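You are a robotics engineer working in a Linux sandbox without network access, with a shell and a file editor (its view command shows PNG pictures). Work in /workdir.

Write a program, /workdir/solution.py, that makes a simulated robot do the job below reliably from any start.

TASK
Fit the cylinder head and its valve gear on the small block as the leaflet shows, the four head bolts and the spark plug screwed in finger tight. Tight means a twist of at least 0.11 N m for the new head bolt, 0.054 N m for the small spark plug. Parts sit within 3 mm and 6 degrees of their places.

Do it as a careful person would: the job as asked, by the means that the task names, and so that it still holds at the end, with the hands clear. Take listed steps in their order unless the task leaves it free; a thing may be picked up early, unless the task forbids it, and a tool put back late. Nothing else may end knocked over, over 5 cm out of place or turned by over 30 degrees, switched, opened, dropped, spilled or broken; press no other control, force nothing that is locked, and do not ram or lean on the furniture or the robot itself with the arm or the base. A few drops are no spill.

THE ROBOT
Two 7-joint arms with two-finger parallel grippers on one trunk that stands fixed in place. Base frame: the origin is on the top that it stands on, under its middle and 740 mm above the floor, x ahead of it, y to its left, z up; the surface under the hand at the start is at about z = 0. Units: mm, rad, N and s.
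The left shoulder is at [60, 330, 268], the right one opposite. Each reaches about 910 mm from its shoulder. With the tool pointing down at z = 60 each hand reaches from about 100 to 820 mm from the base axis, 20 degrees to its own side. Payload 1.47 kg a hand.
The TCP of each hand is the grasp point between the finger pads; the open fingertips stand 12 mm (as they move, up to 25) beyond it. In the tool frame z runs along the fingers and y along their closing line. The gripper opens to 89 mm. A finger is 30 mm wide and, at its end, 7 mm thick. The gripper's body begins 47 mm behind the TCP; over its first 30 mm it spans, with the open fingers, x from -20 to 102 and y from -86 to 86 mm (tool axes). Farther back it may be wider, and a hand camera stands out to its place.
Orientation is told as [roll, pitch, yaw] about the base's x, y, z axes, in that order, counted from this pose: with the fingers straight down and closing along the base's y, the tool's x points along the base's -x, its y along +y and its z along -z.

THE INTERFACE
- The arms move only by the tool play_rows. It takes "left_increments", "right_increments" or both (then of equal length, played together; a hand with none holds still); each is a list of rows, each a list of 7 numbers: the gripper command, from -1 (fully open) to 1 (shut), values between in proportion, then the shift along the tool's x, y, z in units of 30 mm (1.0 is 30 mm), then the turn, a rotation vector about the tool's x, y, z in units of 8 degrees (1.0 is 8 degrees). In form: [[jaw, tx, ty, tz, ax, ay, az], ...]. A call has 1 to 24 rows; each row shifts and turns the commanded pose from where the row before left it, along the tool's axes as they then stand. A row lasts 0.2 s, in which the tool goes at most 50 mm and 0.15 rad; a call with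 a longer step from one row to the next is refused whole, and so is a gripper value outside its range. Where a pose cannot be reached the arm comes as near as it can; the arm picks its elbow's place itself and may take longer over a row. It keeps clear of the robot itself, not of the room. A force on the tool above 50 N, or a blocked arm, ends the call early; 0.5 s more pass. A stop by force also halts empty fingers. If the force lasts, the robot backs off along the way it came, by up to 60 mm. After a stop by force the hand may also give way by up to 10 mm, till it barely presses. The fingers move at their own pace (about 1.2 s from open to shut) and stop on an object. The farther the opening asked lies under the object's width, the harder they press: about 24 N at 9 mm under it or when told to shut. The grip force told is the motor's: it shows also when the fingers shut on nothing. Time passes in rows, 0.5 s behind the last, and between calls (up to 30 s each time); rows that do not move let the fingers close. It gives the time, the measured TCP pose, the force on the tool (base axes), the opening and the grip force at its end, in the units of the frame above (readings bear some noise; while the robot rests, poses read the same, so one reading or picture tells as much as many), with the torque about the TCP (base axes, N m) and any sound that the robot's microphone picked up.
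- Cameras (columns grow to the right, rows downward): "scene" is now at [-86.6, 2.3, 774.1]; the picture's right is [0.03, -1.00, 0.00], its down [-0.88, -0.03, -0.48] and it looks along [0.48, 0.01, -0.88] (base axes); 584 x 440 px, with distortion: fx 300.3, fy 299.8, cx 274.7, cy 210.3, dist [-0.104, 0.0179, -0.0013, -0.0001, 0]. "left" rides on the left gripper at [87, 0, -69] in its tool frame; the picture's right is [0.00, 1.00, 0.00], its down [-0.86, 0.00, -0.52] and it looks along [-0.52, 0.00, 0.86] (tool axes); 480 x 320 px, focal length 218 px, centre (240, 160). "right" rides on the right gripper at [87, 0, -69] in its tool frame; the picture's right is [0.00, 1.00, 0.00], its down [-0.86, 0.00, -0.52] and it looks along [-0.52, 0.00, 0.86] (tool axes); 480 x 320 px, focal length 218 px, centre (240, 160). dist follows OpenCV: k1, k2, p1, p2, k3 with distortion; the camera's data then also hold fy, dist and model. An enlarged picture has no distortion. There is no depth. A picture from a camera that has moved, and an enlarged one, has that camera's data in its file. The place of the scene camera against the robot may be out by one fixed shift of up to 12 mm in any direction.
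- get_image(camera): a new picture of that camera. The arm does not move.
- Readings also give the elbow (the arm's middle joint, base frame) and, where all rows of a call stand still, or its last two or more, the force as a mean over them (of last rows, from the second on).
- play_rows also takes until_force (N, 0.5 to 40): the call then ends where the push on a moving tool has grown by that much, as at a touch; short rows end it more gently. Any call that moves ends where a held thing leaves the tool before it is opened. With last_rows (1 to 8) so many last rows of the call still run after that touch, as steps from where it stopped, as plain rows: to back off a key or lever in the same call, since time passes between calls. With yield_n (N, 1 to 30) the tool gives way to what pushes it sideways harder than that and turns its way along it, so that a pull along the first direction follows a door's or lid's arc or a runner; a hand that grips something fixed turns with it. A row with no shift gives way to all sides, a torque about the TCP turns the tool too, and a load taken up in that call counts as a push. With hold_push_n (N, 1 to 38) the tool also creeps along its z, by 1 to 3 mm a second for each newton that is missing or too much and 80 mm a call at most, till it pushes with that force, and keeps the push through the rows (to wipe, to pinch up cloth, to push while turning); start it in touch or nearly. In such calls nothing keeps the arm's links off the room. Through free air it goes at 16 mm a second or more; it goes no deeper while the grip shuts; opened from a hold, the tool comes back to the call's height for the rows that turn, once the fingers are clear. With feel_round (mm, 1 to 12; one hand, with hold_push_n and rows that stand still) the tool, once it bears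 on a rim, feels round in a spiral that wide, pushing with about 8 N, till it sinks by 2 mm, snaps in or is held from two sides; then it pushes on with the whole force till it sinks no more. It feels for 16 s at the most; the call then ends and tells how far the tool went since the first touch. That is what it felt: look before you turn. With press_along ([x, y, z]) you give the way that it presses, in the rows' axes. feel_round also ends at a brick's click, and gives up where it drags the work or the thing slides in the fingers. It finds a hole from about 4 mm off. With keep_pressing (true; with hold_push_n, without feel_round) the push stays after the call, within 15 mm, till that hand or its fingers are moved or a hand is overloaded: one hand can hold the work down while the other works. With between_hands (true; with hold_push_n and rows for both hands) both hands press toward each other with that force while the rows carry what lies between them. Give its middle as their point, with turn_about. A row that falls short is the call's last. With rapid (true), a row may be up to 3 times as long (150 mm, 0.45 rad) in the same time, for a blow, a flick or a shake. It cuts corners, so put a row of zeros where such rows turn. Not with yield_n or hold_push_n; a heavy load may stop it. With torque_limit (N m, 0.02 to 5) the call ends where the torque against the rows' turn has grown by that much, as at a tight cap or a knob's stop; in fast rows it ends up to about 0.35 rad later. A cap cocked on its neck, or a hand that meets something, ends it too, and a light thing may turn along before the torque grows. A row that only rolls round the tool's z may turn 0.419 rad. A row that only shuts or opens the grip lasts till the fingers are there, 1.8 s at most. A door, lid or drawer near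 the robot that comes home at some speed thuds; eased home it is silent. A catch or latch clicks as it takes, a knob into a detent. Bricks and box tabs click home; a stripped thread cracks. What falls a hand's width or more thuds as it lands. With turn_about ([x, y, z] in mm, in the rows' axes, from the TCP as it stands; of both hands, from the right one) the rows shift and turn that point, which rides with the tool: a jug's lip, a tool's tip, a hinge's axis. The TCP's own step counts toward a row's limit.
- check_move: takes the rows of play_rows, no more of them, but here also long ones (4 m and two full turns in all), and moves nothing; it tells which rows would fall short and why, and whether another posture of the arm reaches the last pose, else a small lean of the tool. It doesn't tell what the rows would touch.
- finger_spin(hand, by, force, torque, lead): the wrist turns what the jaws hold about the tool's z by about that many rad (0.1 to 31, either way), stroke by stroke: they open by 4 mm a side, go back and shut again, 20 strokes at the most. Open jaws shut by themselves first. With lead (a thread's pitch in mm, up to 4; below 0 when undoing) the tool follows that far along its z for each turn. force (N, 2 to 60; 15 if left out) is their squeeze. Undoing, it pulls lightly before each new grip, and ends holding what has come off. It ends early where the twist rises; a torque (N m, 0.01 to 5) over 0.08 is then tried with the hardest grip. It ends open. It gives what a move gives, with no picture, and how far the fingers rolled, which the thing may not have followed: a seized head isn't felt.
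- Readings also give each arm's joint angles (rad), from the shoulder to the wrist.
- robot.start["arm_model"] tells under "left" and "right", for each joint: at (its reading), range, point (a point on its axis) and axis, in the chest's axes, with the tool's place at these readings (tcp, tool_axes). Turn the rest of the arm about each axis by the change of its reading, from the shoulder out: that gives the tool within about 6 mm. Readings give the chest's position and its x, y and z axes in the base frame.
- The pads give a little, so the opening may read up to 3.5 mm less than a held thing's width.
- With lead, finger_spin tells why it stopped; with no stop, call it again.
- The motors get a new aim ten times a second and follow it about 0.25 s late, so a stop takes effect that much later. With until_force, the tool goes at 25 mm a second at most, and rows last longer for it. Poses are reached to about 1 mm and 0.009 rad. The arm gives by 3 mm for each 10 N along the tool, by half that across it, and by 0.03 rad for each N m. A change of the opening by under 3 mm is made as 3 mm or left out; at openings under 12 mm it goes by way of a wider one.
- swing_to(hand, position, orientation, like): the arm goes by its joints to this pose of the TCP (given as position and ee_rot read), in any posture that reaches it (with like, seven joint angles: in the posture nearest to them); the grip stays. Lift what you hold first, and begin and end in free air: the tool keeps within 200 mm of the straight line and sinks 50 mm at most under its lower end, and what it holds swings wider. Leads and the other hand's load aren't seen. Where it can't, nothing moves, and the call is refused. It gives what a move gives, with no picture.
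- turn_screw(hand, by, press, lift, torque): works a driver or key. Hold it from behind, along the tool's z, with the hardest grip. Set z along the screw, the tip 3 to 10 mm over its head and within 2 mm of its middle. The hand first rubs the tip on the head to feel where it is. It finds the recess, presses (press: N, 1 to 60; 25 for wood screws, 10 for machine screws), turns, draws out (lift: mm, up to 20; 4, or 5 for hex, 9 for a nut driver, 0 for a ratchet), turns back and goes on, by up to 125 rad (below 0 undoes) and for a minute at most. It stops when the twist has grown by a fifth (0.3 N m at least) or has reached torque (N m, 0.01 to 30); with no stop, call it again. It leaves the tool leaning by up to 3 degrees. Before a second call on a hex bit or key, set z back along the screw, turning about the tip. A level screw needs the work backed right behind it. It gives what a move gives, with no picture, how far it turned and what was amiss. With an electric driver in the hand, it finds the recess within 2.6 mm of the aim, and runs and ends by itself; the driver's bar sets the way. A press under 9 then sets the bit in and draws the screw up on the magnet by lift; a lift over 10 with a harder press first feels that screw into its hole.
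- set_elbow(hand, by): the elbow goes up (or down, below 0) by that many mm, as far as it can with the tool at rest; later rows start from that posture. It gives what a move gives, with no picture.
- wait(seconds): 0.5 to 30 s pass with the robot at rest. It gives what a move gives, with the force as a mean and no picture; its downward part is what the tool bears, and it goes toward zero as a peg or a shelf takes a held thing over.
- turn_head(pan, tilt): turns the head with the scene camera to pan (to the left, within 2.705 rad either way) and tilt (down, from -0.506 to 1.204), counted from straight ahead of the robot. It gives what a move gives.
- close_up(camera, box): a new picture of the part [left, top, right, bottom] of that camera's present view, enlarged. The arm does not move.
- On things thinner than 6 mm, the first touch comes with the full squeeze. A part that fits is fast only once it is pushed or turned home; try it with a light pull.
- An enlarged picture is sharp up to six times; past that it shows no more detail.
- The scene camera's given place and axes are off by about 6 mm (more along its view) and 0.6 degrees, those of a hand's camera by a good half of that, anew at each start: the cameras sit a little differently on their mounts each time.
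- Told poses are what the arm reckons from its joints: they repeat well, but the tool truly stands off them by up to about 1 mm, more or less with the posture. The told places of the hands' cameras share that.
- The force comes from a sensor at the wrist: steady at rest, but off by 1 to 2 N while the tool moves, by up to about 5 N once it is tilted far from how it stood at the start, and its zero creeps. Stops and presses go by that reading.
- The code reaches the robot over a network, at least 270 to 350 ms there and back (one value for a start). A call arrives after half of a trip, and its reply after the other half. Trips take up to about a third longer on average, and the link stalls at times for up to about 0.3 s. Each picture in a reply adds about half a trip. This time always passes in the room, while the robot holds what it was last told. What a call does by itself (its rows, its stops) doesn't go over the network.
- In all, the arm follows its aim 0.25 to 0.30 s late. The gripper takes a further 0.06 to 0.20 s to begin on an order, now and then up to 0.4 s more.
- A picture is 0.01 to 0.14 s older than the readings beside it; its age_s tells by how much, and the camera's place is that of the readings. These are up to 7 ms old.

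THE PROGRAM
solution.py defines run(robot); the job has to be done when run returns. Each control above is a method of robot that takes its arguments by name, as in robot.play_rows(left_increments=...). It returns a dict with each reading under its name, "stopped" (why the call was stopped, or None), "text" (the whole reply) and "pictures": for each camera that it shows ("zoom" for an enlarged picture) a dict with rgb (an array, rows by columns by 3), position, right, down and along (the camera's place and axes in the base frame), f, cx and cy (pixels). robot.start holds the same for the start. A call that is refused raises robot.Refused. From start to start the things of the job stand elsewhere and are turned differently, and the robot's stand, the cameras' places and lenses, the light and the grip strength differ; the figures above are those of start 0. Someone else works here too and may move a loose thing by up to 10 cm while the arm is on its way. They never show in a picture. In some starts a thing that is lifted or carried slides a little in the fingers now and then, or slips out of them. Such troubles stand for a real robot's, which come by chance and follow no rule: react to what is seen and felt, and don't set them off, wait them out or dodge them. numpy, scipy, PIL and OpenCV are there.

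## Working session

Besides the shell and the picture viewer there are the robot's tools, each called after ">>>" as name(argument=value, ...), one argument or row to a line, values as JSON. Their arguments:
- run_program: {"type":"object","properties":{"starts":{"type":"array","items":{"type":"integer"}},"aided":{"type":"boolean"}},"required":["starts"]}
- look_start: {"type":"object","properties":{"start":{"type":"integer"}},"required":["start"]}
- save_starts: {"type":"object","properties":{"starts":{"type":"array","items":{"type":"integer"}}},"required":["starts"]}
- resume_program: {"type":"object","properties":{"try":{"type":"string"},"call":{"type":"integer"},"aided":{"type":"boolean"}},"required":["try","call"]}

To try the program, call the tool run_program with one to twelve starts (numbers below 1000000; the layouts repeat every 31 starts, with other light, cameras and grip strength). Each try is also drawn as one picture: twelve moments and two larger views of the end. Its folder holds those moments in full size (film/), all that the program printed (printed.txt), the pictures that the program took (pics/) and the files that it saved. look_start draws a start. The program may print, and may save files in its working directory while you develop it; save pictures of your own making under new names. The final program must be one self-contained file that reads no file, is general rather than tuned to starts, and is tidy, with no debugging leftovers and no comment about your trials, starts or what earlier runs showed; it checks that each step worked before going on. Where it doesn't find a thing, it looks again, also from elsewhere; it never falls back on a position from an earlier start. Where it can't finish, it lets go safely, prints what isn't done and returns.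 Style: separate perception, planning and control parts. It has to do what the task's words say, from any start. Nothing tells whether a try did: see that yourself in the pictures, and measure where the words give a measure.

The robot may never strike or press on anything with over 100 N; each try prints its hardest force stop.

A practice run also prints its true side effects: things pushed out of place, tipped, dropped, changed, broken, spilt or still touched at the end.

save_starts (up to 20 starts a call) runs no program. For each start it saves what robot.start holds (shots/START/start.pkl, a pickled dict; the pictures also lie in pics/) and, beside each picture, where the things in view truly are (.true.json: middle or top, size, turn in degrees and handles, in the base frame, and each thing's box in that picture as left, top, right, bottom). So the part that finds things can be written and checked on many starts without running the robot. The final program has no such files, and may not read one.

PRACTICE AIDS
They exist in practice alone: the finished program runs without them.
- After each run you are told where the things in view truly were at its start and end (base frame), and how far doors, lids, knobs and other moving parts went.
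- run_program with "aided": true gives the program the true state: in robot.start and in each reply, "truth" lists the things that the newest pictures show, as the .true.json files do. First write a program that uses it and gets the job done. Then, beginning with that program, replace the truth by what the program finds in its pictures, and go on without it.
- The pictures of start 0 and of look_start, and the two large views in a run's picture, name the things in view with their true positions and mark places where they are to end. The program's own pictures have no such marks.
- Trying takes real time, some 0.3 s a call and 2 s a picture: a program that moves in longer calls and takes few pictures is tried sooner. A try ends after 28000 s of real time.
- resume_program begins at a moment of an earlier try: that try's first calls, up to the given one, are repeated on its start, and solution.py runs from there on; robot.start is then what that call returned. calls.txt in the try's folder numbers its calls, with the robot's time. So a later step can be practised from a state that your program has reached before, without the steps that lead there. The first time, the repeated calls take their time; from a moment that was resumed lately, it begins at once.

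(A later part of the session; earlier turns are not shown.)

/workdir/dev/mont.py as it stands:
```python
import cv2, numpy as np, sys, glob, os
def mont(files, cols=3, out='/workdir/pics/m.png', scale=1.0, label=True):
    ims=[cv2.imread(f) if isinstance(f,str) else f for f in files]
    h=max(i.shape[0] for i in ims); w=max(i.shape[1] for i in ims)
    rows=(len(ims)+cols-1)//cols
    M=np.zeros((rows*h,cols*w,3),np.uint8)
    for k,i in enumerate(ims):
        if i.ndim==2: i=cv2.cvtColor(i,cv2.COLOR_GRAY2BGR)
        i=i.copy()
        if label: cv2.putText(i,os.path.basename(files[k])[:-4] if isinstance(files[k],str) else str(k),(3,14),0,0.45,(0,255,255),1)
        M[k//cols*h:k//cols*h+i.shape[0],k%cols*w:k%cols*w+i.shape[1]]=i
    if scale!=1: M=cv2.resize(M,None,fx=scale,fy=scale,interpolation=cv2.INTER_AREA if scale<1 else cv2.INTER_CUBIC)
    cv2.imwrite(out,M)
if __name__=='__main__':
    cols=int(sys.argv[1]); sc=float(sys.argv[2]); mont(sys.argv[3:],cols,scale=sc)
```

>>> run_program(
  starts=[53,54,59,72,62,63,66,67,70,73,75,78],
  aided=true,
)

```text
start 53: the program ran to its end; ended at 1672 s after 954 calls; force stops 0; side effects: none; picture: runs/034_start53/film.png
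truly, at the start (base frame, mm): head gasket middle [351.0, 393.0, 15.0], turned -74.0 degrees; small cylinder head middle [206.0, 381.0, 23.0], turned 0.0 degrees; valve spring middle [310.0, 154.0, 11.0], turned -115.0 degrees; bucket tappet middle [398.0, 87.0, 8.0], turned 125.0 degrees; valve spring middle [105.0, -77.0, 11.0], turned -163.0 degrees; bucket tappet middle [462.0, -34.0, 8.0], turned 138.0 degrees; short camshaft middle [147.0, 210.0, 21.0], turned -58.0 degrees; camshaft cap middle [391.0, 505.0, 7.0], turned 82.0 degrees; camshaft cap middle [339.0, 293.0, 7.0], turned 96.0 degrees; head washer middle [322.0, 25.0, 16.0], turned -93.0 degrees; head washer middle [320.0, -17.0, 16.0], turned -93.0 degrees; head washer middle [317.0, -59.0, 16.0], turned -93.0 degrees; head washer middle [315.0, -101.0, 16.0], turned -93.0 degrees; new head bolt middle [396.0, 7.0, 49.0], turned -93.0 degrees; new head bolt middle [394.0, -41.0, 49.0], turned -76.0 degrees; new head bolt middle [391.0, -89.0, 49.0], turned -59.0 degrees
truly, at the end (base frame, mm): head gasket middle [235.0, 180.0, 81.0], turned -90.0 degrees; small cylinder head middle [236.0, 181.0, 105.0], turned -90.0 degrees; valve spring middle [236.0, 167.0, 105.0], turned -144.0 degrees; bucket tappet middle [236.0, 195.0, 110.0], turned -173.0 degrees; bucket tappet middle [236.0, 167.0, 110.0], turned -74.0 degrees; short camshaft middle [145.0, 215.0, 21.0], turned -55.0 degrees; camshaft cap middle [391.0, 505.0, 7.0], turned 82.0 degrees; camshaft cap middle [339.0, 293.0, 7.0], turned 96.0 degrees; head washer middle [322.0, 25.0, 16.0], turned -93.0 degrees; head washer middle [320.0, -17.0, 16.0], turned -93.0 degrees; head washer middle [317.0, -59.0, 16.0], turned -93.0 degrees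; head washer middle [315.0, -101.0, 16.0], turned -93.0 degrees; new head bolt middle [396.0, 7.0, 49.0], turned -93.0 degrees; new head bolt middle [394.0, -41.0, 49.0], turned -76.0 degrees; new head bolt middle [391.0, -89.0, 49.0], turned -59.0 degrees; new head bolt middle [388.0, -137.0, 49.0], turned -42.0 degrees
Trying again: the head slipped out of the fingers.
Trying again: the fingers met something.
Trying again: the fingers met something.
Trying again: the spring slipped out of the fingers.
Trying again: no way to take the camshaft.
Trying again: the camshaft is not where it was.
Trying again: the camshaft is not where it was.
Trying again: the camshaft is not where it was.
Trying again: the camshaft is not where it was.
Stopped: the camshaft could not be fitted. Not done: fit a camshaft; fit a cap; fit a cap; fit a washer; fit a washer; fit a washer; fit a washer; fit a bolt; fit a bolt; fit a bolt; fit a bolt; fit a plug.

start 54: the program ran to its end; ended at 1757 s after 1118 calls; force stops 0; side effects: none; picture: runs/034_start54/film.png
truly, at the start (base frame, mm): head dowel middle [444.0, -44.0, 12.0], turned 139.0 degrees; head dowel middle [269.0, -240.0, 12.0], turned -6.0 degrees; head gasket middle [311.0, 96.0, 15.0], turned -96.0 degrees; small cylinder head middle [159.0, -39.0, 23.0], turned 179.0 degrees; valve spring middle [434.0, -135.0, 11.0], turned 58.0 degrees; bucket tappet middle [491.0, -224.0, 8.0], turned 26.0 degrees; valve spring middle [219.0, -337.0, 11.0], turned -96.0 degrees; bucket tappet middle [344.0, -450.0, 8.0], turned -54.0 degrees; short camshaft middle [318.0, 349.0, 17.0], turned -162.0 degrees; camshaft cap middle [475.0, 301.0, 7.0], turned 135.0 degrees; camshaft cap middle [448.0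, 112.0, 7.0], turned -14.0 degrees; head washer middle [426.0, -300.0, 16.0], turned -91.0 degrees; head washer middle [425.0, -342.0, 16.0], turned -91.0 degrees; head washer middle [425.0, -384.0, 16.0], turned -91.0 degrees; head washer middle [424.0, -426.0, 16.0], turned -91.0 degrees; new head bolt middle [488.0, -279.0, 49.0], turned -87.0 degrees
truly, at the end (base frame, mm): head dowel middle [370.0, -75.0, 80.0], turned -146.0 degrees; head dowel middle [300.0, -144.0, 80.0], turned 10.0 degrees; head gasket middle [335.0, -120.0, 81.0], turned -90.0 degrees; small cylinder head middle [335.0, -120.0, 105.0], turned -90.0 degrees; valve spring middle [335.0, -106.0, 105.0], turned 158.0 degrees; bucket tappet middle [335.0, -134.0, 110.0], turned -38.0 degrees; valve spring middle [335.0, -133.0, 105.0], turned 170.0 degrees; short camshaft middle [335.0, -117.0, 128.0], turned -90.0 degrees; camshaft cap middle [335.0, -82.0, 135.0], turned 90.0 degrees; camshaft cap middle [335.0, -158.0, 135.0], turned -90.0 degrees; head washer middle [315.0, -82.0, 143.0], turned -59.0 degrees; head washer middle [356.0, -158.0, 143.0], turned -111.0 degrees; head washer middle [315.0, -158.0, 143.0], turned 67.0 degrees; head washer middle [355.0, -82.0, 143.0], turned 165.0 degrees; new head bolt middle [315.0, -82.0, 122.0], turned 31.0 degrees; new head bolt middle [355.0, -158.0, 122.0], turned -29.0 degrees
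Trying again: the plug slipped out of the fingers.
Trying again: the plug is not where it was.
Trying again: the fingers met something.
Trying again: the fingers met something.
Trying again: the fingers met something.
Trying again: the fingers met something.

start 59: the program ran to its end; ended at 2206 s after 1341 calls; force stops 1, the hardest at 50 N; side effects: none; picture: runs/034_start59/film.png
truly, at the start (base frame, mm): head dowel middle [449.0, -448.0, 12.0], turned -7.0 degrees; head dowel middle [266.0, -204.0, 12.0], turned 0.0 degrees; head gasket middle [392.0, 163.0, 15.0], turned -98.0 degrees; small cylinder head middle [166.0, 129.0, 23.0], turned -29.0 degrees; valve spring middle [444.0, -1.0, 11.0], turned -93.0 degrees; bucket tappet middle [484.0, -28.0, 8.0], turned -15.0 degrees; valve spring middle [209.0, -390.0, 11.0], turned 39.0 degrees; bucket tappet middle [606.0, -286.0, 8.0], turned 150.0 degrees; short camshaft middle [458.0, 420.0, 17.0], turned 130.0 degrees; camshaft cap middle [606.0, 303.0, 7.0], turned -99.0 degrees; camshaft cap middle [229.0, 288.0, 7.0], turned 87.0 degrees; head washer middle [439.0, -169.0, 16.0], turned -92.0 degrees; head washer middle [438.0, -211.0, 16.0], turned -92.0 degrees; head washer middle [436.0, -253.0, 16.0], turned -92.0 degrees; head washer middle [435.0, -295.0, 16.0], turned -92.0 degrees; new head bolt middle [500.0, -173.0, 49.0], turned -90.0 degrees
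truly, at the end (base frame, mm): 
Trying again: the camshaft slipped out of the fingers.
Trying again: the washer slipped out of the fingers.
Trying again: the washer slipped out of the fingers.
Trying again: the fingers met something.
Trying again: the washer slipped out of the fingers.
Trying again: the fingers met something.
Trying again: the fingers met something.
Trying again: the fingers met something.
Trying again: the fingers met something.
Trying again: the fingers met something.
Trying again: the fingers met something.
Trying again: the fingers met something.
Trying again: the plug slipped out of the fingers.
Trying again: the plug is not where it was.

start 72: the program ran to its end; ended at 1665 s after 1029 calls; force stops 1, the hardest at 50 N; side effects: none; picture: runs/034_start72/film.png
truly, at the start (base frame, mm): head dowel middle [445.0, -204.0, 12.0], turned -122.0 degrees; head dowel middle [472.0, -652.0, 12.0], turned 51.0 degrees; head gasket middle [431.0, 5.0, 15.0], turned -80.0 degrees; small cylinder head middle [123.0, -80.0, 23.0], turned 67.0 degrees; valve spring middle [197.0, -269.0, 11.0], turned -85.0 degrees; bucket tappet middle [560.0, -568.0, 8.0], turned -76.0 degrees; valve spring middle [238.0, -222.0, 11.0], turned 124.0 degrees; short camshaft middle [218.0, 208.0, 17.0], turned -117.0 degrees; camshaft cap middle [428.0, -138.0, 7.0], turned -151.0 degrees; camshaft cap middle [570.0, 122.0, 7.0], turned -8.0 degrees; head washer middle [430.0, -361.0, 16.0], turned -98.0 degrees; head washer middle [424.0, -403.0, 16.0], turned -98.0 degrees; head washer middle [418.0, -445.0, 16.0], turned -98.0 degrees; head washer middle [413.0, -486.0, 16.0], turned -98.0 degrees; new head bolt middle [498.0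, -358.0, 49.0], turned -91.0 degrees; new head bolt middle [496.0, -406.0, 49.0], turned -74.0 degrees
truly, at the end (base frame, mm): head dowel middle [370.0, -175.0, 80.0], turned -34.0 degrees; head dowel middle [300.0, -244.0, 80.0], turned 101.0 degrees; head gasket middle [335.0, -220.0, 81.0], turned -90.0 degrees; small cylinder head middle [335.0, -219.0, 105.0], turned -90.0 degrees; bucket tappet middle [335.0, -205.0, 110.0], turned 45.0 degrees; short camshaft middle [336.0, -216.0, 128.0], turned -90.0 degrees; camshaft cap middle [335.0, -257.0, 135.0], turned -90.0 degrees; camshaft cap middle [335.0, -181.0, 135.0], turned 90.0 degrees; head washer middle [355.0, -258.0, 143.0], turned -99.0 degrees; head washer middle [315.0, -258.0, 143.0], turned 46.0 degrees; head washer middle [315.0, -182.0, 143.0], turned -21.0 degrees; new head bolt middle [315.0, -182.0, 122.0], turned -29.0 degrees; new head bolt middle [355.0, -258.0, 122.0], turned -29.0 degrees; new head bolt middle [315.0, -258.0, 122.0], turned -30.0 degrees; new head bolt middle [355.0, -182.0, 122.0], turned -30.0 degrees; small spark plug middle [308.0, -219.0, 131.0], turned -38.0 degrees
Trying again: the spring has moved.
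Trying again: the spring is not where it was.
Trying again: the tappet slipped out of the fingers.
Trying again: the washer slipped out of the fingers.

start 62: the program ran to its end; ended at 2640 s after 1528 calls; force stops 0; side effects: none; picture: runs/034_start62/film.png
truly, at the start (base frame, mm): head dowel middle [387.0, 4.0, 20.0], turned -155.0 degrees; head gasket middle [379.0, 169.0, 15.0], turned -101.0 degrees; small cylinder head middle [203.0, 218.0, 23.0], turned -145.0 degrees; valve spring middle [478.0, -379.0, 11.0], turned -134.0 degrees; bucket tappet middle [297.0, -427.0, 8.0], turned 126.0 degrees; valve spring middle [234.0, -126.0, 11.0], turned -9.0 degrees; bucket tappet middle [353.0, -342.0, 8.0], turned -39.0 degrees; short camshaft middle [312.0, 454.0, 17.0], turned 2.0 degrees; camshaft cap middle [494.0, 225.0, 7.0], turned -9.0 degrees; camshaft cap middle [411.0, 307.0, 7.0], turned -21.0 degrees; head washer middle [325.0, -164.0, 16.0], turned -69.0 degrees; head washer middle [340.0, -203.0, 16.0], turned -69.0 degrees; head washer middle [355.0, -242.0, 16.0], turned -69.0 degrees; head washer middle [369.0, -281.0, 16.0], turned -69.0 degrees; new head bolt middle [488.0, -184.0, 49.0], turned -86.0 degrees; new head bolt middle [491.0, -232.0, 49.0], turned -69.0 degrees
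truly, at the end (base frame, mm): head dowel middle [300.0, -44.0, 80.0], turned -124.0 degrees; head gasket middle [335.0, -21.0, 81.0], turned -90.0 degrees; small cylinder head middle [336.0, -21.0, 105.0], turned -90.0 degrees; bucket tappet middle [336.0, -7.0, 110.0], turned -132.0 degrees; bucket tappet middle [335.0, -35.0, 110.0], turned 75.0 degrees; short camshaft middle [336.0, -17.0, 127.0], turned -90.0 degrees; camshaft cap middle [336.0, -58.0, 135.0], turned -90.0 degrees; camshaft cap middle [335.0, 17.0, 135.0], turned -90.0 degrees; head washer middle [356.0, -58.0, 143.0], turned 0.0 degrees; head washer middle [315.0, -58.0, 143.0], turned -1.0 degrees; new head bolt middle [315.0, -58.0, 122.0], turned -89.0 degrees; new head bolt middle [355.0, -58.0, 122.0], turned 29.0 degrees; new head bolt middle [355.0, 18.0, 122.0], turned 30.0 degrees; new head bolt middle [315.0, 18.0, 122.0], turned -169.0 degrees; small spark plug middle [309.0, -21.0, 131.0], turned 165.0 degrees
Trying again: the dowel is not where it was.
Trying again: the dowel slipped out of the fingers.
Trying again: the tappet slipped out of the fingers.
Trying again: the right arm did not get through.
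Trying again: the camshaft slipped out of the fingers.
Trying again: the camshaft slipped out of the fingers.
Trying again: the bolt slipped out of the fingers.
Trying again: the bolt slipped out of the fingers.
Trying again: the plug slipped out of the fingers.

start 63: the program ran to its end; ended at 2711 s after 1686 calls; force stops 0; side effects: none; picture: runs/034_start63/film.png
truly, at the start (base frame, mm): head dowel middle [360.0, -341.0, 12.0], turned 115.0 degrees; head dowel middle [368.0, -456.0, 12.0], turned -173.0 degrees; head gasket middle [326.0, 199.0, 15.0], turned -79.0 degrees; small cylinder head middle [166.0, 111.0, 23.0], turned -112.0 degrees; valve spring middle [81.0, -217.0, 11.0], turned 144.0 degrees; bucket tappet middle [132.0, -46.0, 8.0], turned 179.0 degrees; valve spring middle [416.0, 115.0, 11.0], turned 63.0 degrees; bucket tappet middle [436.0, -94.0, 8.0], turned -25.0 degrees; short camshaft middle [204.0, 395.0, 17.0], turned 32.0 degrees; camshaft cap middle [445.0, 260.0, 7.0], turned 51.0 degrees; camshaft cap middle [481.0, 344.0, 7.0], turned 42.0 degrees; head washer middle [425.0, -182.0, 16.0], turned -90.0 degrees; head washer middle [425.0, -224.0, 16.0], turned -90.0 degrees; head washer middle [425.0, -266.0, 16.0], turned -90.0 degrees; head washer middle [425.0, -308.0, 16.0], turned -90.0 degrees; new head bolt middle [488.0, -203.0, 49.0], turned -87.0 degrees
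truly, at the end (base frame, mm): head dowel middle [300.0, -44.0, 80.0], turned -153.0 degrees; head gasket middle [335.0, -20.0, 81.0], turned -90.0 degrees; small cylinder head middle [336.0, -20.0, 105.0], turned -90.0 degrees; valve spring middle [170.0, 67.0, 8.0], turned -103.0 degrees; bucket tappet middle [336.0, -6.0, 110.0], turned -164.0 degrees; valve spring middle [336.0, -7.0, 105.0], turned 23.0 degrees; bucket tappet middle [335.0, -34.0, 109.0], turned 126.0 degrees; short camshaft middle [336.0, -17.0, 128.0], turned -90.0 degrees; camshaft cap middle [336.0, -58.0, 135.0], turned -90.0 degrees; camshaft cap middle [335.0, 18.0, 135.0], turned -90.0 degrees; head washer middle [355.0, -59.0, 143.0], turned 5.0 degrees; head washer middle [316.0, 18.0, 143.0], turned 103.0 degrees; head washer middle [315.0, -59.0, 143.0], turned 116.0 degrees; head washer middle [355.0, 18.0, 143.0], turned -105.0 degrees; new head bolt middle [355.0, 18.0, 122.0], turned -91.0 degrees; new head bolt middle [315.0, -58.0, 122.0], turned -30.0 degrees
Trying again: the spring slipped out of the fingers.
Trying again: the spring has moved.
Trying again: the fingers met something.
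Trying again: the washer slipped out of the fingers.
Trying again: the washer slipped out of the fingers.
Trying again: the bolt slipped out of the fingers.
Trying again: no way to take the bolt.

start 66: the program ran to its end; ended at 2336 s after 1294 calls; force stops 0; side effects: none; picture: runs/034_start66/film.png
truly, at the start (base frame, mm): head dowel middle [294.0, 92.0, 12.0], turned -120.0 degrees; head gasket middle [395.0, 138.0, 15.0], turned -93.0 degrees; small cylinder head middle [195.0, 92.0, 23.0], turned -95.0 degrees; valve spring middle [389.0, -8.0, 11.0], turned 43.0 degrees; bucket tappet middle [260.0, -471.0, 8.0], turned -28.0 degrees; valve spring middle [430.0, -14.0, 11.0], turned -111.0 degrees; bucket tappet middle [377.0, -456.0, 8.0], turned 45.0 degrees; short camshaft middle [100.0, 184.0, 17.0], turned 168.0 degrees; camshaft cap middle [481.0, 303.0, 7.0], turned -138.0 degrees; camshaft cap middle [432.0, 249.0, 7.0], turned 84.0 degrees; head washer middle [308.0, -220.0, 16.0], turned -93.0 degrees; head washer middle [305.0, -262.0, 16.0], turned -93.0 degrees; head washer middle [303.0, -304.0, 16.0], turned -93.0 degrees; head washer middle [300.0, -346.0, 16.0], turned -93.0 degrees; new head bolt middle [450.0, -223.0, 49.0], turned -90.0 degrees; new head bolt middle [450.0, -271.0, 49.0], turned -73.0 degrees
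truly, at the end (base frame, mm): head dowel middle [320.0, -25.0, 80.0], turned -135.0 degrees; head dowel middle [250.0, -94.0, 80.0], turned 124.0 degrees; head gasket middle [285.0, -70.0, 81.0], turned -90.0 degrees; small cylinder head middle [286.0, -70.0, 105.0], turned -90.0 degrees; valve spring middle [285.0, -56.0, 105.0], turned 113.0 degrees; bucket tappet middle [286.0, -56.0, 110.0], turned 93.0 degrees; valve spring middle [286.0, -84.0, 105.0], turned -142.0 degrees; bucket tappet middle [286.0, -84.0, 110.0], turned 150.0 degrees; short camshaft middle [286.0, -67.0, 127.0], turned -90.0 degrees; camshaft cap middle [286.0, -108.0, 135.0], turned 90.0 degrees; camshaft cap middle [286.0, -32.0, 135.0], turned 90.0 degrees; head washer middle [305.0, -32.0, 143.0], turned -59.0 degrees; head washer middle [266.0, -108.0, 143.0], turned 0.0 degrees; head washer middle [265.0, -32.0, 143.0], turned 95.0 degrees; new head bolt middle [305.0, -32.0, 122.0], turned -90.0 degrees; new head bolt middle [305.0, -108.0, 122.0], turned -31.0 degrees
Trying again: the dowel slipped out of the fingers.
Trying again: the camshaft slipped out of the fingers.
Trying again: the fingers met something.
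Trying again: the fingers met something.
Trying again: the cap has moved.
Trying again: the cap is not where it was.
Trying again: the washer slipped out of the fingers.
Trying again: the washer is not where it was.
Trying again: the washer is not where it was.
Trying again: the bolt does not go in.
Trying again: the plug slipped out of the fingers.
Trying again: the fingers met something.

start 67: the program ran to its end; ended at 686 s after 389 calls; force stops 0; side effects: none; picture: runs/034_start67/film.png
truly, at the start (base frame, mm): head dowel middle [192.0, -191.0, 12.0], turned 87.0 degrees; head gasket middle [362.0, 432.0, 15.0], turned -95.0 degrees; small cylinder head middle [105.0, 523.0, 23.0], turned -89.0 degrees; valve spring middle [316.0, 252.0, 11.0], turned -70.0 degrees; bucket tappet middle [385.0, 194.0, 8.0], turned -165.0 degrees; bucket tappet middle [214.0, 104.0, 8.0], turned -177.0 degrees; camshaft cap middle [335.0, 673.0, 7.0], turned -97.0 degrees; camshaft cap middle [457.0, 539.0, 7.0], turned -68.0 degrees; head washer middle [299.0, 59.0, 16.0], turned -83.0 degrees; head washer middle [304.0, 17.0, 16.0], turned -83.0 degrees; head washer middle [309.0, -24.0, 16.0], turned -83.0 degrees; head washer middle [314.0, -66.0, 16.0], turned -83.0 degrees; new head bolt middle [385.0, 86.0, 49.0], turned -88.0 degrees; new head bolt middle [387.0, 38.0, 49.0], turned -71.0 degrees; new head bolt middle [388.0, -10.0, 49.0], turned -54.0 degrees; new head bolt middle [389.0, -58.0, 49.0], turned -37.0 degrees
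truly, at the end (base frame, mm): head dowel middle [270.0, 275.0, 80.0], turned -68.0 degrees; head dowel middle [200.0, 206.0, 80.0], turned 33.0 degrees; head gasket middle [235.0, 230.0, 81.0], turned -90.0 degrees; small cylinder head middle [236.0, 230.0, 105.0], turned -90.0 degrees; valve spring middle [274.0, 244.0, 109.0], turned -94.0 degrees; bucket tappet middle [385.0, 194.0, 8.0], turned -165.0 degrees; valve spring middle [308.0, 192.0, 11.0], turned 84.0 degrees; bucket tappet middle [214.0, 104.0, 8.0], turned -177.0 degrees; camshaft cap middle [335.0, 673.0, 7.0], turned -97.0 degrees; camshaft cap middle [457.0, 539.0, 7.0], turned -68.0 degrees; head washer middle [299.0, 59.0, 16.0], turned -83.0 degrees; head washer middle [304.0, 17.0, 16.0], turned -83.0 degrees; head washer middle [309.0, -24.0, 16.0], turned -83.0 degrees; head washer middle [314.0, -66.0, 16.0], turned -83.0 degrees; new head bolt middle [385.0, 86.0, 49.0], turned -88.0 degrees; new head bolt middle [387.0, 38.0, 49.0], turned -71.0 degrees
Trying again: the dowel slipped out of the fingers.
Trying again: the spring slipped out of the fingers.
Trying again: no way to take the spring.
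Trying again: no way to take the spring.
Trying again: no way to take the spring.
Trying again: no way to take the spring.
Trying again: no way to take the spring.
Trying again: no way to take the spring.
Trying again: no way to take the spring.
Trying again: no way to take the spring.
Trying again: no way to take the spring.
Trying again: no way to take the spring.
Trying again: no way to take the spring.
Trying again: no way to take the spring.
Trying again: no way to take the spring.
Trying again: no way to take the spring.
Trying again: no way to take the spring.
Trying again: no way to take the spring.
Trying again: no way to take the spring.
Trying again: no way to take the spring.
elf._room_at_end)
  File "solution.py", line 1281, in cheapest
    for extra, option in stages[depth](choice):
                         ~~~~~~~~~~~~~^^^^^^^^
  File "solution.py", line 1365, in _ends
    tool, drop = end.place(self.step, self.seat), end.drop(self.step, self.seat)
                                                  ~~~~~~~~^^^^^^^^^^^^^^^^^^^^^^
  File "solution.py", line 1195, in drop
    return (self.place(step, seat, grasp) @ (grasp or self.grasp).inverse()).p[2] - (self.spot or seat).p[2]
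            ~~~~~~~~~~^^^^^^^^^^^^^^^^^^^
  File "solution.py", line 1190, in place
    tips = tool([[x, 0, fingertip(self.hold.width)] for x in (-HALF_FINGER, HALF_FINGER)])
                 ^^^^^^^^^^^^^^^^^^^^^^^^^^^^^^^^^^
  File "solution.py", line 2379, in _alarm
    def _alarm(*a): raise _Abort('watchdog')
                    ^^^^^^^^^^^^^^^^^^^^^^^^
<run_path>._Abort: watchdog

start 70: the program ran to its end; ended at 1972 s after 1093 calls; force stops 0; side effects: none; picture: runs/034_start70/film.png
truly, at the start (base frame, mm): head dowel middle [432.0, -110.0, 12.0], turned -54.0 degrees; head gasket middle [402.0, 173.0, 15.0], turned -72.0 degrees; small cylinder head middle [142.0, 175.0, 23.0], turned 153.0 degrees; valve spring middle [188.0, -236.0, 11.0], turned 82.0 degrees; bucket tappet middle [359.0, -194.0, 8.0], turned 7.0 degrees; valve spring middle [484.0, -10.0, 11.0], turned 37.0 degrees; bucket tappet middle [63.0, -204.0, 8.0], turned 85.0 degrees; short camshaft middle [475.0, 305.0, 17.0], turned -177.0 degrees; camshaft cap middle [301.0, 464.0, 7.0], turned -38.0 degrees; camshaft cap middle [406.0, 422.0, 7.0], turned 113.0 degrees; head washer middle [424.0, -190.0, 16.0], turned -96.0 degrees; head washer middle [420.0, -232.0, 16.0], turned -96.0 degrees; head washer middle [416.0, -273.0, 16.0], turned -96.0 degrees; head washer middle [412.0, -315.0, 16.0], turned -96.0 degrees; new head bolt middle [490.0, -207.0, 49.0], turned -90.0 degrees; new head bolt middle [489.0, -255.0, 49.0], turned -73.0 degrees
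truly, at the end (base frame, mm): head dowel middle [370.0, 25.0, 80.0], turned -79.0 degrees; head gasket middle [335.0, -21.0, 81.0], turned -90.0 degrees; valve spring middle [188.0, -236.0, 11.0], turned 82.0 degrees; bucket tappet middle [322.0, -252.0, 11.0], turned 93.0 degrees; valve spring middle [300.0, -248.0, 8.0], turned 180.0 degrees; bucket tappet middle [180.0, 1.0, 8.0], turned 56.0 degrees; short camshaft middle [475.0, 305.0, 17.0], turned -177.0 degrees; camshaft cap middle [301.0, 464.0, 7.0], turned -38.0 degrees; camshaft cap middle [406.0, 422.0, 7.0], turned 113.0 degrees; head washer middle [424.0, -190.0, 16.0], turned -96.0 degrees; head washer middle [420.0, -232.0, 16.0], turned -96.0 degrees; head washer middle [416.0, -273.0, 16.0], turned -96.0 degrees; head washer middle [412.0, -315.0, 16.0], turned -96.0 degrees; new head bolt middle [490.0, -207.0, 49.0], turned -90.0 degrees; new head bolt middle [489.0, -255.0, 49.0], turned -73.0 degrees; new head bolt middle [489.0, -303.0, 49.0], turned -56.0 degrees
Trying again: the dowel slipped out of the fingers.
Trying again: the dowel slipped out of the fingers.
Trying again: the dowel has moved.
Trying again: the spring slipped out of the fingers.
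Trying again: no way to take the spring.
Trying again: no way to take the spring.
Trying again: no way to take the spring.
Trying again: no way to take the spring.
Trying again: no way to take the spring.
Trying again: no way to take the spring.
Trying again: no way to take the spring.
Trying again: no way to take the spring.
Trying again: no way to take the spring.
Trying again: no way to take the spring.
Trying again: no way to take the spring.
Trying again: no way to take the spring.
Trying again: no way to take the spring.
Trying again: no way to take the spring.
Trying again: no way to take the spring.
Trying again: no way to take the spring.
Trying again: no way to take the spring.
Trying again: no way to take the spring.
Trying again: no way to take the spring.
Trying again: the tappet has moved.
Trying again: the tappet is not where it was.
Trying again: the tappet does not go in.
Trying again: the tappet does not go in.
Trying again: the tappet does not go in.
Trying again: the tappet is not where it was.
Trying again: no view of the tappet.
Trying again: the tappet slipped out of the fingers.
     ~~~~~~~~~~~~^^^^^^^^^^^^^^^^^^^^^^^^^^^^^^^^^
  File "solution.py", line 2394, in g
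    r=f(self,*a,**k); after(self,r,*a,**k); return r
  File "solution.py", line 2223, in prepare
    hands.arm.grip(way.opening)
    ~~~~~~~~~~~~~~^^^^^^^^^^^^^
  File "solution.py", line 1698, in grip
    self._still(1)
    ~~~~~~~~~~~^^^
  File "solution.py", line 1637, in _still
    return self._play([[self.jaw] + [0.0] * 6] * count, **options)
           ~~~~~~~~~~^^^^^^^^^^^^^^^^^^^^^^^^^^^^^^^^^^^^^^^^^^^^^
  File "solution.py", line 1634, in _play
    return self._call('play_rows', **{f'{self.side}_increments': rows}, **options)
           ~~~~~~~~~~^^^^^^^^^^^^^^^^^^^^^^^^^^^^^^^^^^^^^^^^^^^^^^^^^^^^^^^^^^^^^
  File "solution.py", line 2398, in _call
    if _tm.time()-_T0>_LIMIT: raise _Abort('time limit')
                              ^^^^^^^^^^^^^^^^^^^^^^^^^^
<run_path>._Abort: time limit

start 73: the program ran to its end; ended at 2990 s after 1481 calls; force stops 1, the hardest at 52 N; side effects: none; picture: runs/034_start73/film.png
truly, at the start (base frame, mm): head dowel middle [456.0, -22.0, 12.0], turned 47.0 degrees; head gasket middle [416.0, 89.0, 15.0], turned -121.0 degrees; small cylinder head middle [153.0, -70.0, 23.0], turned 126.0 degrees; valve spring middle [90.0, -215.0, 11.0], turned -104.0 degrees; bucket tappet middle [571.0, -422.0, 8.0], turned -65.0 degrees; valve spring middle [415.0, -109.0, 11.0], turned -102.0 degrees; bucket tappet middle [553.0, -376.0, 8.0], turned -43.0 degrees; short camshaft middle [128.0, 147.0, 17.0], turned -44.0 degrees; camshaft cap middle [458.0, 329.0, 7.0], turned 133.0 degrees; camshaft cap middle [588.0, 296.0, 7.0], turned 25.0 degrees; head washer middle [425.0, -282.0, 16.0], turned -90.0 degrees; head washer middle [425.0, -324.0, 16.0], turned -90.0 degrees; head washer middle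 [425.0, -366.0, 16.0], turned -90.0 degrees; head washer middle [425.0, -408.0, 16.0], turned -90.0 degrees; new head bolt middle [495.0, -283.0, 49.0], turned -91.0 degrees; new head bolt middle [494.0, -331.0, 49.0], turned -74.0 degrees
truly, at the end (base frame, mm): head dowel middle [370.0, -75.0, 80.0], turned 56.0 degrees; head dowel middle [300.0, -144.0, 80.0], turned -124.0 degrees; head gasket middle [335.0, -120.0, 81.0], turned -90.0 degrees; small cylinder head middle [336.0, -119.0, 105.0], turned -90.0 degrees; bucket tappet middle [335.0, -105.0, 110.0], turned 54.0 degrees; valve spring middle [336.0, -105.0, 105.0], turned 171.0 degrees; bucket tappet middle [336.0, -133.0, 110.0], turned 44.0 degrees; short camshaft middle [335.0, -117.0, 128.0], turned -90.0 degrees; camshaft cap middle [336.0, -82.0, 135.0], turned 90.0 degrees; camshaft cap middle [336.0, -158.0, 135.0], turned -90.0 degrees; head washer middle [356.0, -82.0, 143.0], turned 0.0 degrees; head washer middle [30.0, -104.0, 8.0], turned -7.0 degrees; head washer middle [355.0, -158.0, 143.0], turned 51.0 degrees; head washer middle [316.0, -81.0, 143.0], turned -111.0 degrees; new head bolt middle [355.0, -82.0, 122.0], turned -31.0 degrees; new head bolt middle [355.0, -158.0, 122.0], turned -89.0 degrees
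Trying again: the washer slipped out of the fingers.
Trying again: the washer slipped out of the fingers.
Trying again: the bolt slipped out of the fingers.
Trying again: the bolt slipped out of the fingers.
Trying again: the fingers did not find the top of the bolt.
Trying again: the fingers did not find the top of the bolt.
Trying again: the bolt is not where it was.
Trying again: the fingers did not find the top of the bolt.
Trying again: the fingers did not find the top of the bolt.
Trying again: the fingers did not find the top of the bolt.
Trying again: the fingers did not find the top of the bolt.
Trying again: the fingers did not find the top of the bolt.
Trying again: the fingers did not find the top of the bolt.
Trying again: the plug slipped out of the fingers.

start 75: the program ran to its end; ended at 2429 s after 1806 calls; force stops 1, the hardest at 50 N; side effects: none; picture: runs/034_start75/film.png
truly, at the start (base frame, mm): head dowel middle [267.0, -126.0, 12.0], turned 115.0 degrees; head dowel middle [474.0, -356.0, 12.0], turned 75.0 degrees; head gasket middle [430.0, 235.0, 15.0], turned -90.0 degrees; small cylinder head middle [308.0, 285.0, 23.0], turned -5.0 degrees; valve spring middle [153.0, 68.0, 11.0], turned -106.0 degrees; bucket tappet middle [215.0, -118.0, 8.0], turned -91.0 degrees; valve spring middle [202.0, 29.0, 11.0], turned 145.0 degrees; bucket tappet middle [165.0, -279.0, 8.0], turned 103.0 degrees; short camshaft middle [221.0, 238.0, 17.0], turned -90.0 degrees; camshaft cap middle [223.0, 465.0, 7.0], turned 131.0 degrees; head washer middle [388.0, -183.0, 16.0], turned -79.0 degrees; head washer middle [396.0, -224.0, 16.0], turned -79.0 degrees; head washer middle [403.0, -266.0, 16.0], turned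 -79.0 degrees; head washer middle [411.0, -307.0, 16.0], turned -79.0 degrees; new head bolt middle [500.0, -123.0, 49.0], turned -90.0 degrees; new head bolt middle [500.0, -171.0, 49.0], turned -73.0 degrees
truly, at the end (base frame, mm): head dowel middle [370.0, 75.0, 80.0], turned 146.0 degrees; head dowel middle [300.0, 6.0, 80.0], turned 143.0 degrees; head gasket middle [335.0, 30.0, 81.0], turned -90.0 degrees; small cylinder head middle [336.0, 31.0, 105.0], turned -90.0 degrees; valve spring middle [336.0, 17.0, 105.0], turned -23.0 degrees; bucket tappet middle [336.0, 45.0, 110.0], turned -77.0 degrees; bucket tappet middle [165.0, -279.0, 8.0], turned 103.0 degrees; short camshaft middle [336.0, 34.0, 127.0], turned -90.0 degrees; camshaft cap middle [335.0, -7.0, 135.0], turned -90.0 degrees; camshaft cap middle [336.0, 69.0, 135.0], turned -90.0 degrees; head washer middle [315.0, -8.0, 143.0], turned 1.0 degrees; head washer middle [355.0, 69.0, 143.0], turned -49.0 degrees; head washer middle [355.0, -8.0, 143.0], turned -3.0 degrees; head washer middle [316.0, 68.0, 143.0], turned 61.0 degrees; new head bolt middle [315.0, 68.0, 122.0], turned -86.0 degrees; new head bolt middle [355.0, 68.0, 122.0], turned -30.0 degrees
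Trying again: the gasket slipped out of the fingers.
Trying again: the gasket slipped out of the fingers.
Trying again: the fingers missed the gasket.
Trying again: the fingers missed the gasket.
Trying again: the fingers missed the gasket.
Trying again: the spring slipped out of the fingers.
Trying again: the spring has moved.
Trying again: the spring is not where it was.
Trying again: the camshaft slipped out of the fingers.
Trying again: the cap slipped out of the fingers.
Trying again: the fingers met something.
Trying again: something lies under the cap.
Trying again: the washer slipped out of the fingers.
Trying again: the plug slipped out of the fingers.

start 78: the program ran to its end; ended at 2728 s after 1668 calls; force stops 0; side effects: none; picture: runs/034_start78/film.png
truly, at the start (base frame, mm): head dowel middle [303.0, -329.0, 12.0], turned 59.0 degrees; head dowel middle [235.0, -83.0, 12.0], turned -62.0 degrees; head gasket middle [455.0, 114.0, 15.0], turned -68.0 degrees; small cylinder head middle [128.0, 124.0, 23.0], turned -120.0 degrees; valve spring middle [460.0, -115.0, 11.0], turned -22.0 degrees; bucket tappet middle [565.0, -251.0, 8.0], turned 115.0 degrees; valve spring middle [412.0, -404.0, 11.0], turned -158.0 degrees; bucket tappet middle [322.0, -249.0, 8.0], turned -125.0 degrees; short camshaft middle [357.0, 330.0, 26.0], turned -76.0 degrees; camshaft cap middle [479.0, 288.0, 7.0], turned -26.0 degrees; camshaft cap middle [473.0, 395.0, 7.0], turned 46.0 degrees; head washer middle [425.0, -182.0, 16.0], turned -90.0 degrees; head washer middle [425.0, -224.0, 16.0], turned -90.0 degrees; head washer middle [425.0, -266.0, 16.0], turned -90.0 degrees; head washer middle [425.0, -308.0, 16.0], turned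 -90.0 degrees; new head bolt middle [488.0, -167.0, 49.0], turned -87.0 degrees
truly, at the end (base frame, mm): head dowel middle [300.0, -44.0, 80.0], turned 101.0 degrees; head dowel middle [370.0, 25.0, 80.0], turned -93.0 degrees; head gasket middle [335.0, -20.0, 81.0], turned -90.0 degrees; small cylinder head middle [335.0, -20.0, 105.0], turned -90.0 degrees; valve spring middle [336.0, -34.0, 105.0], turned 99.0 degrees; bucket tappet middle [335.0, -6.0, 110.0], turned -47.0 degrees; bucket tappet middle [336.0, -34.0, 110.0], turned 60.0 degrees; short camshaft middle [335.0, -17.0, 128.0], turned -90.0 degrees; camshaft cap middle [335.0, -58.0, 135.0], turned -90.0 degrees; camshaft cap middle [335.0, 18.0, 135.0], turned -89.0 degrees; head washer middle [315.0, -58.0, 143.0], turned 86.0 degrees; head washer middle [355.0, 18.0, 143.0], turned 32.0 degrees; head washer middle [315.0, 18.0, 143.0], turned -15.0 degrees; head washer middle [355.0, -58.0, 143.0], turned -55.0 degrees; new head bolt middle [315.0, 18.0, 122.0], turned 30.0 degrees; new head bolt middle [355.0, -58.0, 122.0], turned -90.0 degrees
Trying again: the spring slipped out of the fingers.
Trying again: the fingers met something.
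Trying again: the tappet slipped out of the fingers.
Trying again: the tappet slipped out of the fingers.
Trying again: the camshaft slipped out of the fingers.
Trying again: the washer slipped out of the fingers.
Trying again: the washer slipped out of the fingers.
Trying again: the bolt slipped out of the fingers.
Trying again: the plug slipped out of the fingers.
```

```bash
cd /workdir; for s in 53 54 59 72 62 63 66 67 70 73 75 78; do echo "== $s"; grep -E "FORCED|GIVEN|DEFEAT|END|CRASH|passed its limit" runs/034_start$s/log.txt | cut -c1-150; done
```

```text
== 53
 235   351  326 FORCED head at [251. 287. 148.] tilt12
 380   616  623 FORCED spring at [299. 155. 137.] tilt10
 951  1660 1990 DEFEAT the camshaft could not be fitted
 954  1672 1994 END ['fit a camshaft', 'fit a cap', 'fit a cap', 'fit a washer', 'fit a washer', 'fit a washer', 'fit a washer', 'fit a bolt', 'fit a 
== 54
 733  1110 1162 FORCED plug at [ 325. -146.  232.] tilt0
1115  1746 1839 DEFEAT the plug could not be fitted
1115  1746 1839 GIVEN UP plug []
1118  1756 1841 END []
== 59
 385   582  666 FORCED camshaft at [471. 389. 148.] tilt44
 597   948 1310 FORCED washer at [ 414. -122.  116.] tilt0
1102  1788 2180 DEFEAT the washer could not be fitted
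1102  1788 2180 GIVEN UP washer []
1222  1984 2353    play_rows r ['hold_push_n'] at[314.  15. 182.] STOP=stopped in row 5 (right hand): the force on the tool passed its limit at 50 N (
1248  2015 2367 FORCED plug at [ 341. -138.  152.] tilt0
1341  2206 2524 END []
== 72
 768  1273 1684 FORCED washer at [ 400. -381.  116.] tilt0
 899  1468 1875    play_rows r ['hold_push_n'] at[ 354. -182.  181.] STOP=stopped in row 4 (right hand): the force on the tool passed its limit at 50 
1029  1665 2019 END []
== 62
 436   718 1339 FORCED tappet at [ 389. -214.  124.] tilt0
 744  1488 2404 FORCED camshaft at [335. -16. 181.] tilt6
1077  2004 2826 FORCED bolt at [442. -93. 176.] tilt0
1291  2341 3045 FORCED plug at [309. -20. 231.] tilt12
1528  2640 3214 END []
== 63
 300   432  399 FORCED spring at [252. -62. 128.] tilt15
 564   987 1233 DEFEAT the spring could not be fitted
 564   987 1233 GIVEN UP spring [((170, 67, 8), 90), ((336, -7, 105), 0)]
 948  1659 2217 FORCED washer at [375. -27. 172.] tilt0
1181  2022 2509 FORCED bolt at [ 472. -249.  158.] tilt0
1654  2664 2884 DEFEAT the bolt could not be fitted
1654  2664 2884 GIVEN UP bolt [((355, 18, 122), 0)]
1686  2711 2915 END []
== 66
 171   239  291 FORCED dowel at [225. -98. 121.] tilt0
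 483   750  857 FORCED camshaft at [141. 102. 149.] tilt24
 855  1477 2030 FORCED washer at [ 315. -147.  172.] tilt0
1190  2133 2908 FORCED plug at [ 237. -185.  151.] tilt12
1294  2335 3024 END []
== 67
 147   206  256 FORCED dowel at [284. 131. 127.] tilt10
 364   610  604 FORCED spring at [236. 244. 161.] tilt0
 388   655 1074 DEFEAT the spring could not be fitted
 388   655 1074 GIVEN UP spring [((274, 244, 109), 90), ((308, 192, 11), 0)]
 389   686 1617 CRASH    ~~~~~~~~~~~~~^^^^^^^^
== 70
 399   621  672 FORCED spring at [336.  -7. 164.] tilt0
 424   667 1071 DEFEAT the spring could not be fitted
 424   667 1071 GIVEN UP spring [((188, -236, 11), 0), ((334, -14, 121), 90)]
 426   700 1531 DEFEAT the spring could not be fitted
 426   700 1531 GIVEN UP spring [((188, -236, 11), 0), ((334, -14, 121), 90)]
1093  1972 3733 CRASH Traceback (most recent call last):
    try: _run(robot); _say('END '+str(_J[0].undone()))
== 73
 539   841  869 FORCED washer at [ 400. -156.  153.] tilt0
 767  1205 1335 FORCED bolt at [ 338. -169.  217.] tilt0
1217  2142 2485    play_rows l ['until_force'] at[ 321. -210.   82.] STOP=stopped in row 2 (left hand): the force on the tool passed its limit at 52 N
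1384  2825 3116 DEFEAT the bolt could not be fitted
1384  2825 3116 GIVEN UP bolt [((355, -82, 122), 0), ((355, -158, 122), 0)]
1403  2860 3130 FORCED plug at [ 355. -201.  231.] tilt0
1481  2990 3219 END []
== 75
 201   271  259 FORCED gasket at [392. 148. 125.] tilt0
 559   729  709 FORCED spring at [252.  41. 145.] tilt0
1154  1352 1386 DEFEAT no tappet is in sight
1154  1352 1386 GIVEN UP tappet [((336, 45, 110), 0), ((165, -279, 8), 0)]
1189  1438 1562 FORCED camshaft at [220. 238. 140.] tilt45
1331  1700 2003 FORCED cap at [362. 134. 185.] tilt0
1497  1967 2228 FORCED washer at [ 395. -225.  116.] tilt0
1734  2312 2620    play_rows r ['hold_push_n'] at[314.  68. 182.] STOP=stopped in row 4 (right hand): the force on the tool passed its limit at 50 N (
1759  2346 2638 FORCED plug at [336. -86. 176.] tilt0
1806  2429 2712 END []
== 78
 258   393  398 FORCED spring at [ 446. -105.  125.] tilt0
 477   842 1077 FORCED tappet at [335.  -6. 163.] tilt0
 704  1331 1793 FORCED camshaft at [387. 107. 168.] tilt4
 915  1682 2140 FORCED washer at [ 417. -202.  116.] tilt0
1048  1893 2332 FORCED bolt at [ 495. -311.  158.] tilt0
1190  2137 2537 FORCED plug at [ 285. -130.  176.] tilt12
1666  2712 2904 DEFEAT no plug is in sight
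1666  2712 2904 GIVEN UP plug []
1668  2728 2908 END []
```

```bash
cd /workdir; cat dev/t43.py; cat dev/data.py; awk '/camshaft/ && !f {f=1} f' runs/034_start53/log.txt | grep -v "check_move" | cut -c1-200 | head -70
```

```text
from data import *
from S import *
def crops(run,pos,first,r=70,n=3,size=330):
    V=views(run); ims=[]
    for k,d in V.items():
        if k<first: continue
        v=vw(d); pos=np.array(pos,float)
        if v.shows(pos,25):
            c=v.project(pos); kk=size/2/(r*v.scale(pos))
            M=np.array([[kk,0,size/2-kk*c[0]],[0,kk,size/2-kk*c[1]]]); im=cv2.warpAffine(bgr(v),M,(size,size),flags=cv2.INTER_CUBIC)
            cv2.putText(im,f"{run[9:]} #{k} {d['who'][1]} {v.scale(pos):.1f}",(2,12),0,.45,(0,255,255),1); ims.append(im)
            if len(ims)==n: break
    return ims+[np.zeros((size,size,3),np.uint8)]*(n-len(ims))
def sheet(ims,c=4):
    ims+=[np.zeros_like(ims[0])]*(-len(ims)%c)
    cv2.imwrite('/workdir/pics/m.png',np.vstack([np.hstack(ims[i:i+c]) for i in range(0,len(ims),c)]))
if __name__=='__main__':
    ims=[]
    for a in (('032_start39',(450,-180,2),308),('032_start38',(358,220,7),409),('032_start47',(428,-150,11),157),('032_start18',(488,-202,8),1469),('032_start34',(477,-49,5),66),('032_start47',(475,284,21),1087),('032_start45',(197,47,31),478),('032_start43',(339,85,92),110)): ims+=crops(*a,n=2,r=90)
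    sheet(ims)
import sys,pickle,glob,os,importlib.util,time,numpy as np,cv2
sys.path.insert(0,'/workdir/dev')
from mont import mont
def build(tail=None,out='/workdir/dev/S.py'):
    src=''.join(open(f).read() for f in sorted(glob.glob('/workdir/src/*.py')))
    if tail: src+=open(tail).read()
    open(out,'w').write(src)
if __name__=='__main__':
    build(sys.argv[1] if len(sys.argv)>1 else None,'/workdir/solution.py'); sys.exit()
build()
import S
np.set_printoptions(precision=2,suppress=True,linewidth=160)
def mkviews(d,cams):
    out=[]; H,W=d['rgb'].shape[:2]; R=d['told']['R']
    for r in range(0,H,320):
        for c in range(0,W,480):
            v=S.View(dict(rgb=np.ascontiguousarray(d['rgb'][r:r+320,c:c+480]),f=d['f'],cx=d['centre'][0]+.5-c,cy=d['centre'][1]+.5-r,position=d['told']['p'],right=R[:,0],down=R[:,1],along=R[:,2]),cams[d['side']],S.Part(S.fingers(89),S.Pose(**d['tool'])))
            v.side=d['side']; out.append(v)
    return out
def load(start):
    f=sorted(glob.glob(f'/workdir/runs/01[89]_start{start}/data.pkl'))[-1]; d=pickle.load(open(f,'rb'))
    cams={s:S.Camera() for s in ('left','right')}
    for k in ('views','cal'): d[k]=[v for x in d[k] for v in mkviews(x,cams)]
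    for s in cams: cams[s].wood=S.bench_hue([v for v in d['views'] if v.side==s])
    d['cams']=cams; d['dir']=os.path.dirname(f); return d
def bgr(v): return np.ascontiguousarray(v.rgb[:,:,::-1])
def overlay(v,part,others=(),size=300,margin=1.25):
    c=v.project(part.middle); r=part.kind.radius*v.scale(part.middle)*margin; k=size/2/r
    M=np.array([[k,0,size/2-k*c[0]],[0,k,size/2-k*c[1]]]); im=cv2.warpAffine(bgr(v),M,(size,size),flags=cv2.INTER_CUBIC)
    _,px,_,_=S.visible_edges(part,v,others)
    for p in px@M[:,:2].T+M[:,2]: cv2.circle(im,tuple(int(x) for x in np.round(p*8)),7,(0,255,0),-1,cv2.LINE_AA,3)
    return im
TR={0:(335,-20),1:(335,-20),2:(335,180),3:(335,30),4:(285,-70),5:(235,230),6:(285,130),7:(285,230),8:(335,-20),9:(285,130),10:(335,-220),11:(335,-120)}
NAMES={'head':'cylinder head','gasket':'head gasket','camshaft':'short camshaft','cap':'camshaft cap','bolt':'head bolt','plug':'spark plug','washer':'head washer','tappet':'tappet','spring':'valve spring','dowel':'head dowel'}
def calibrated(s):
    d=load(s); b=S.Part(S.BLOCK,S.Pose.level([*TR[s],0],-90))
    for side,cam in d['cams'].items():
        vs=[v for v in d['cal'] if v.side==side][:6]+[v for v in d['views'] if v.side==side and v.shows(b.pose([0,0,80]),10)]
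        r=S.calibrate(cam,vs,b)
        if r is None: print('nocal',s,side); cam.mount=S.Pose()
    d['block']=b; return d
KINDS={k.name:k for k in (S.BLOCK,*S.LOOSE_KINDS)}
def mkpart(t): return S.Part(KINDS[t[0]],S.Pose(t[1],t[2]))
def mkv(d):
    R=d['told']['R']; return S.View(dict(rgb=d['rgb'],f=d['f'],cx=d['centre'][0]+.5,cy=d['centre'][1]+.5,position=d['told']['p'],right=R[:,0],down=R[:,1],along=R[:,2]),S.Camera(S.Pose(**d['mount']),d['wood']),S.Part(S.fingers(d['width']),S.Pose(**d['hand'])))
def log(run):
    L=pickle.load(open(glob.glob(f'/workdir/runs/{run}*/log.pkl')[0],'rb'))
    for r in L:
        if 'views' in r: r['views']=[mkv(v) for v in r['views']]
        if 'part' in r: r['part']=mkpart(r['part']); r['others']=[mkpart(o) for o in r['others']]
    return L
def views(run):
    f=open((glob.glob(f'/workdir/runs/{run}/views.pkl') or glob.glob(f'/workdir/runs/{run}*/views.pkl'))[0],'rb'); out={}
    while True:
        try: d=pickle.load(f)
        except Exception: break
        out[d['n']]=d
    return out
def vw(d):
    v=mkv(dict(d,rgb=cv2.imdecode(d['jpg'],1))); v.parts=[mkpart(p) for p in d['parts']]; v.held=d['held'] and mkpart(d['held']); v.d=d; return v
 545   935 1138 SETBACK no way to take the camshaft
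 680  1041 1301 SURVEY missing []
 694  1098 1335   studied #266 True [147.3 210.2  20.6] tilt25 true[-0.3 -0.2  0.4] t2
 707  1115 1364   examined #273 camshaft [147.2 210.   21.8] true[-0.2 -0.  -0.8] t2 roll-0.6
 708  1115 1367 DRAG camshaft left from[147. 210.  22.] by[-38. -24.   0.] tilt35
 712  1136 1372   confirmed #274 [147.2 210.   21.8] true[-0.2 -0.  -0.8] t2
 715  1143 1375   lowered left=4.9 aside[-0.4 -0.5]
 728  1174 1421   studied #277 False [117.5 192.4  21.8] tilt2 true?
 741  1190 1509 SEEK camshaft [117. 192.  22.] True [array([144., 210.,  20.])]
 741  1190 1509    truth #285 [((144, 210, 21), 9)] believed [(array([144., 210.,  20.]), np.float64(1.0))]
 741  1190 1509 SETBACK the camshaft is not where it was
 751  1228 1538   studied #288 True [143.9 210.5  20.5] tilt7 true[ 0.1 -0.5  0.5] t9
 764  1246 1557   examined #295 camshaft [143.7 210.5  21.1] true[ 0.3 -0.5 -0.1] t9 roll9.6
 765  1246 1560 DRAG camshaft left from[144. 210.  21.] by[-38. -25.   0.] tilt35
 769  1264 1565   confirmed #296 [143.7 210.5  21.1] true[ 0.3 -0.5 -0.1] t9
 775  1277 1570   lowered left=4.8 aside[-0.4 -0.7]
 788  1306 1615   studied #299 False [115.3 192.6  21.1] tilt10 true?
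 800  1321 1673 SEEK camshaft [115. 193.  21.] True [array([144., 212.,  20.])]
 800  1321 1673    truth #307 [((144, 213, 21), 9)] believed [(array([144., 212.,  20.]), np.float64(1.0))]
 800  1321 1673 SETBACK the camshaft is not where it was
 811  1360 1694   studied #310 True [143.4 212.5  20.5] tilt4 true[0.6 0.5 0.5] t9
 824  1375 1719   examined #317 camshaft [143.3 212.5  21.3] true[ 0.7  0.5 -0.3] t9 roll9.9
 825  1375 1722 DRAG camshaft left from[143. 212.  21.] by[-32. -21.   0.] tilt24
 829  1391 1727   confirmed #318 [143.3 212.5  21.3] true[ 0.7  0.5 -0.3] t9
 834  1404 1732   lowered left=5.9 aside[-0.2 -0.7]
 847  1431 1766   studied #321 False [119.4 196.7  21.3] tilt10 true?
 859  1445 1808 SEEK camshaft [119. 197.  21.] True [array([146., 212.,  20.])]
 859  1445 1808    truth #329 [((146, 212, 21), 9)] believed [(array([146., 212.,  20.]), np.float64(1.0))]
 859  1445 1808 SETBACK the camshaft is not where it was
 869  1482 1831   studied #332 True [145.5 212.2  20.1] tilt3 true[ 0.5 -0.2  0.9] t9
 882  1497 1851   examined #339 camshaft [145.3 212.2  21.3] true[ 0.7 -0.2 -0.3] t9 roll10.1
 883  1497 1854 DRAG camshaft left from[145. 212.  21.] by[-38. -26.   0.] tilt35
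 887  1516 1859   confirmed #340 [145.3 212.2  21.3] true[ 0.7 -0.2 -0.3] t9
 891  1525 1862   lowered left=5.4 aside[-0.3 -1.4]
 904  1553 1887   studied #343 False [117.4 193.9  21.3] tilt10 true?
 916  1568 1937 SEEK camshaft [117. 194.  21.] True [array([145., 214.,  20.])]
 916  1568 1937    truth #351 [((145, 214, 21), 9)] believed [(array([145., 214.,  20.]), np.float64(1.0))]
 916  1568 1937 SETBACK the camshaft is not where it was
 927  1609 1960   studied #354 True [144.4 213.9  20.7] tilt4 true[0.6 0.1 0.3] t9
 940  1624 1976   examined #361 camshaft [144.3 213.9  21.2] true[ 0.7  0.1 -0.2] t9 roll10.3
 941  1624 1978 DRAG camshaft left from[144. 214.  21.] by[-38. -26.   0.] tilt35
 945  1643 1983   confirmed #362 [144.3 213.9  21.2] true[ 0.7  0.1 -0.2] t9
 949  1654 1987   lowered left=6.2 aside[-0.4 -0.6]
 951  1660 1990 DEFEAT the camshaft could not be fitted
 954  1672 1994 END ['fit a camshaft', 'fit a cap', 'fit a cap', 'fit a washer', 'fit a washer', 'fit a washer', 'fit a washer', 'fit a bolt', 'fit a bolt', 'fit a bolt', 'fit a bolt', 'fit a plug']
```

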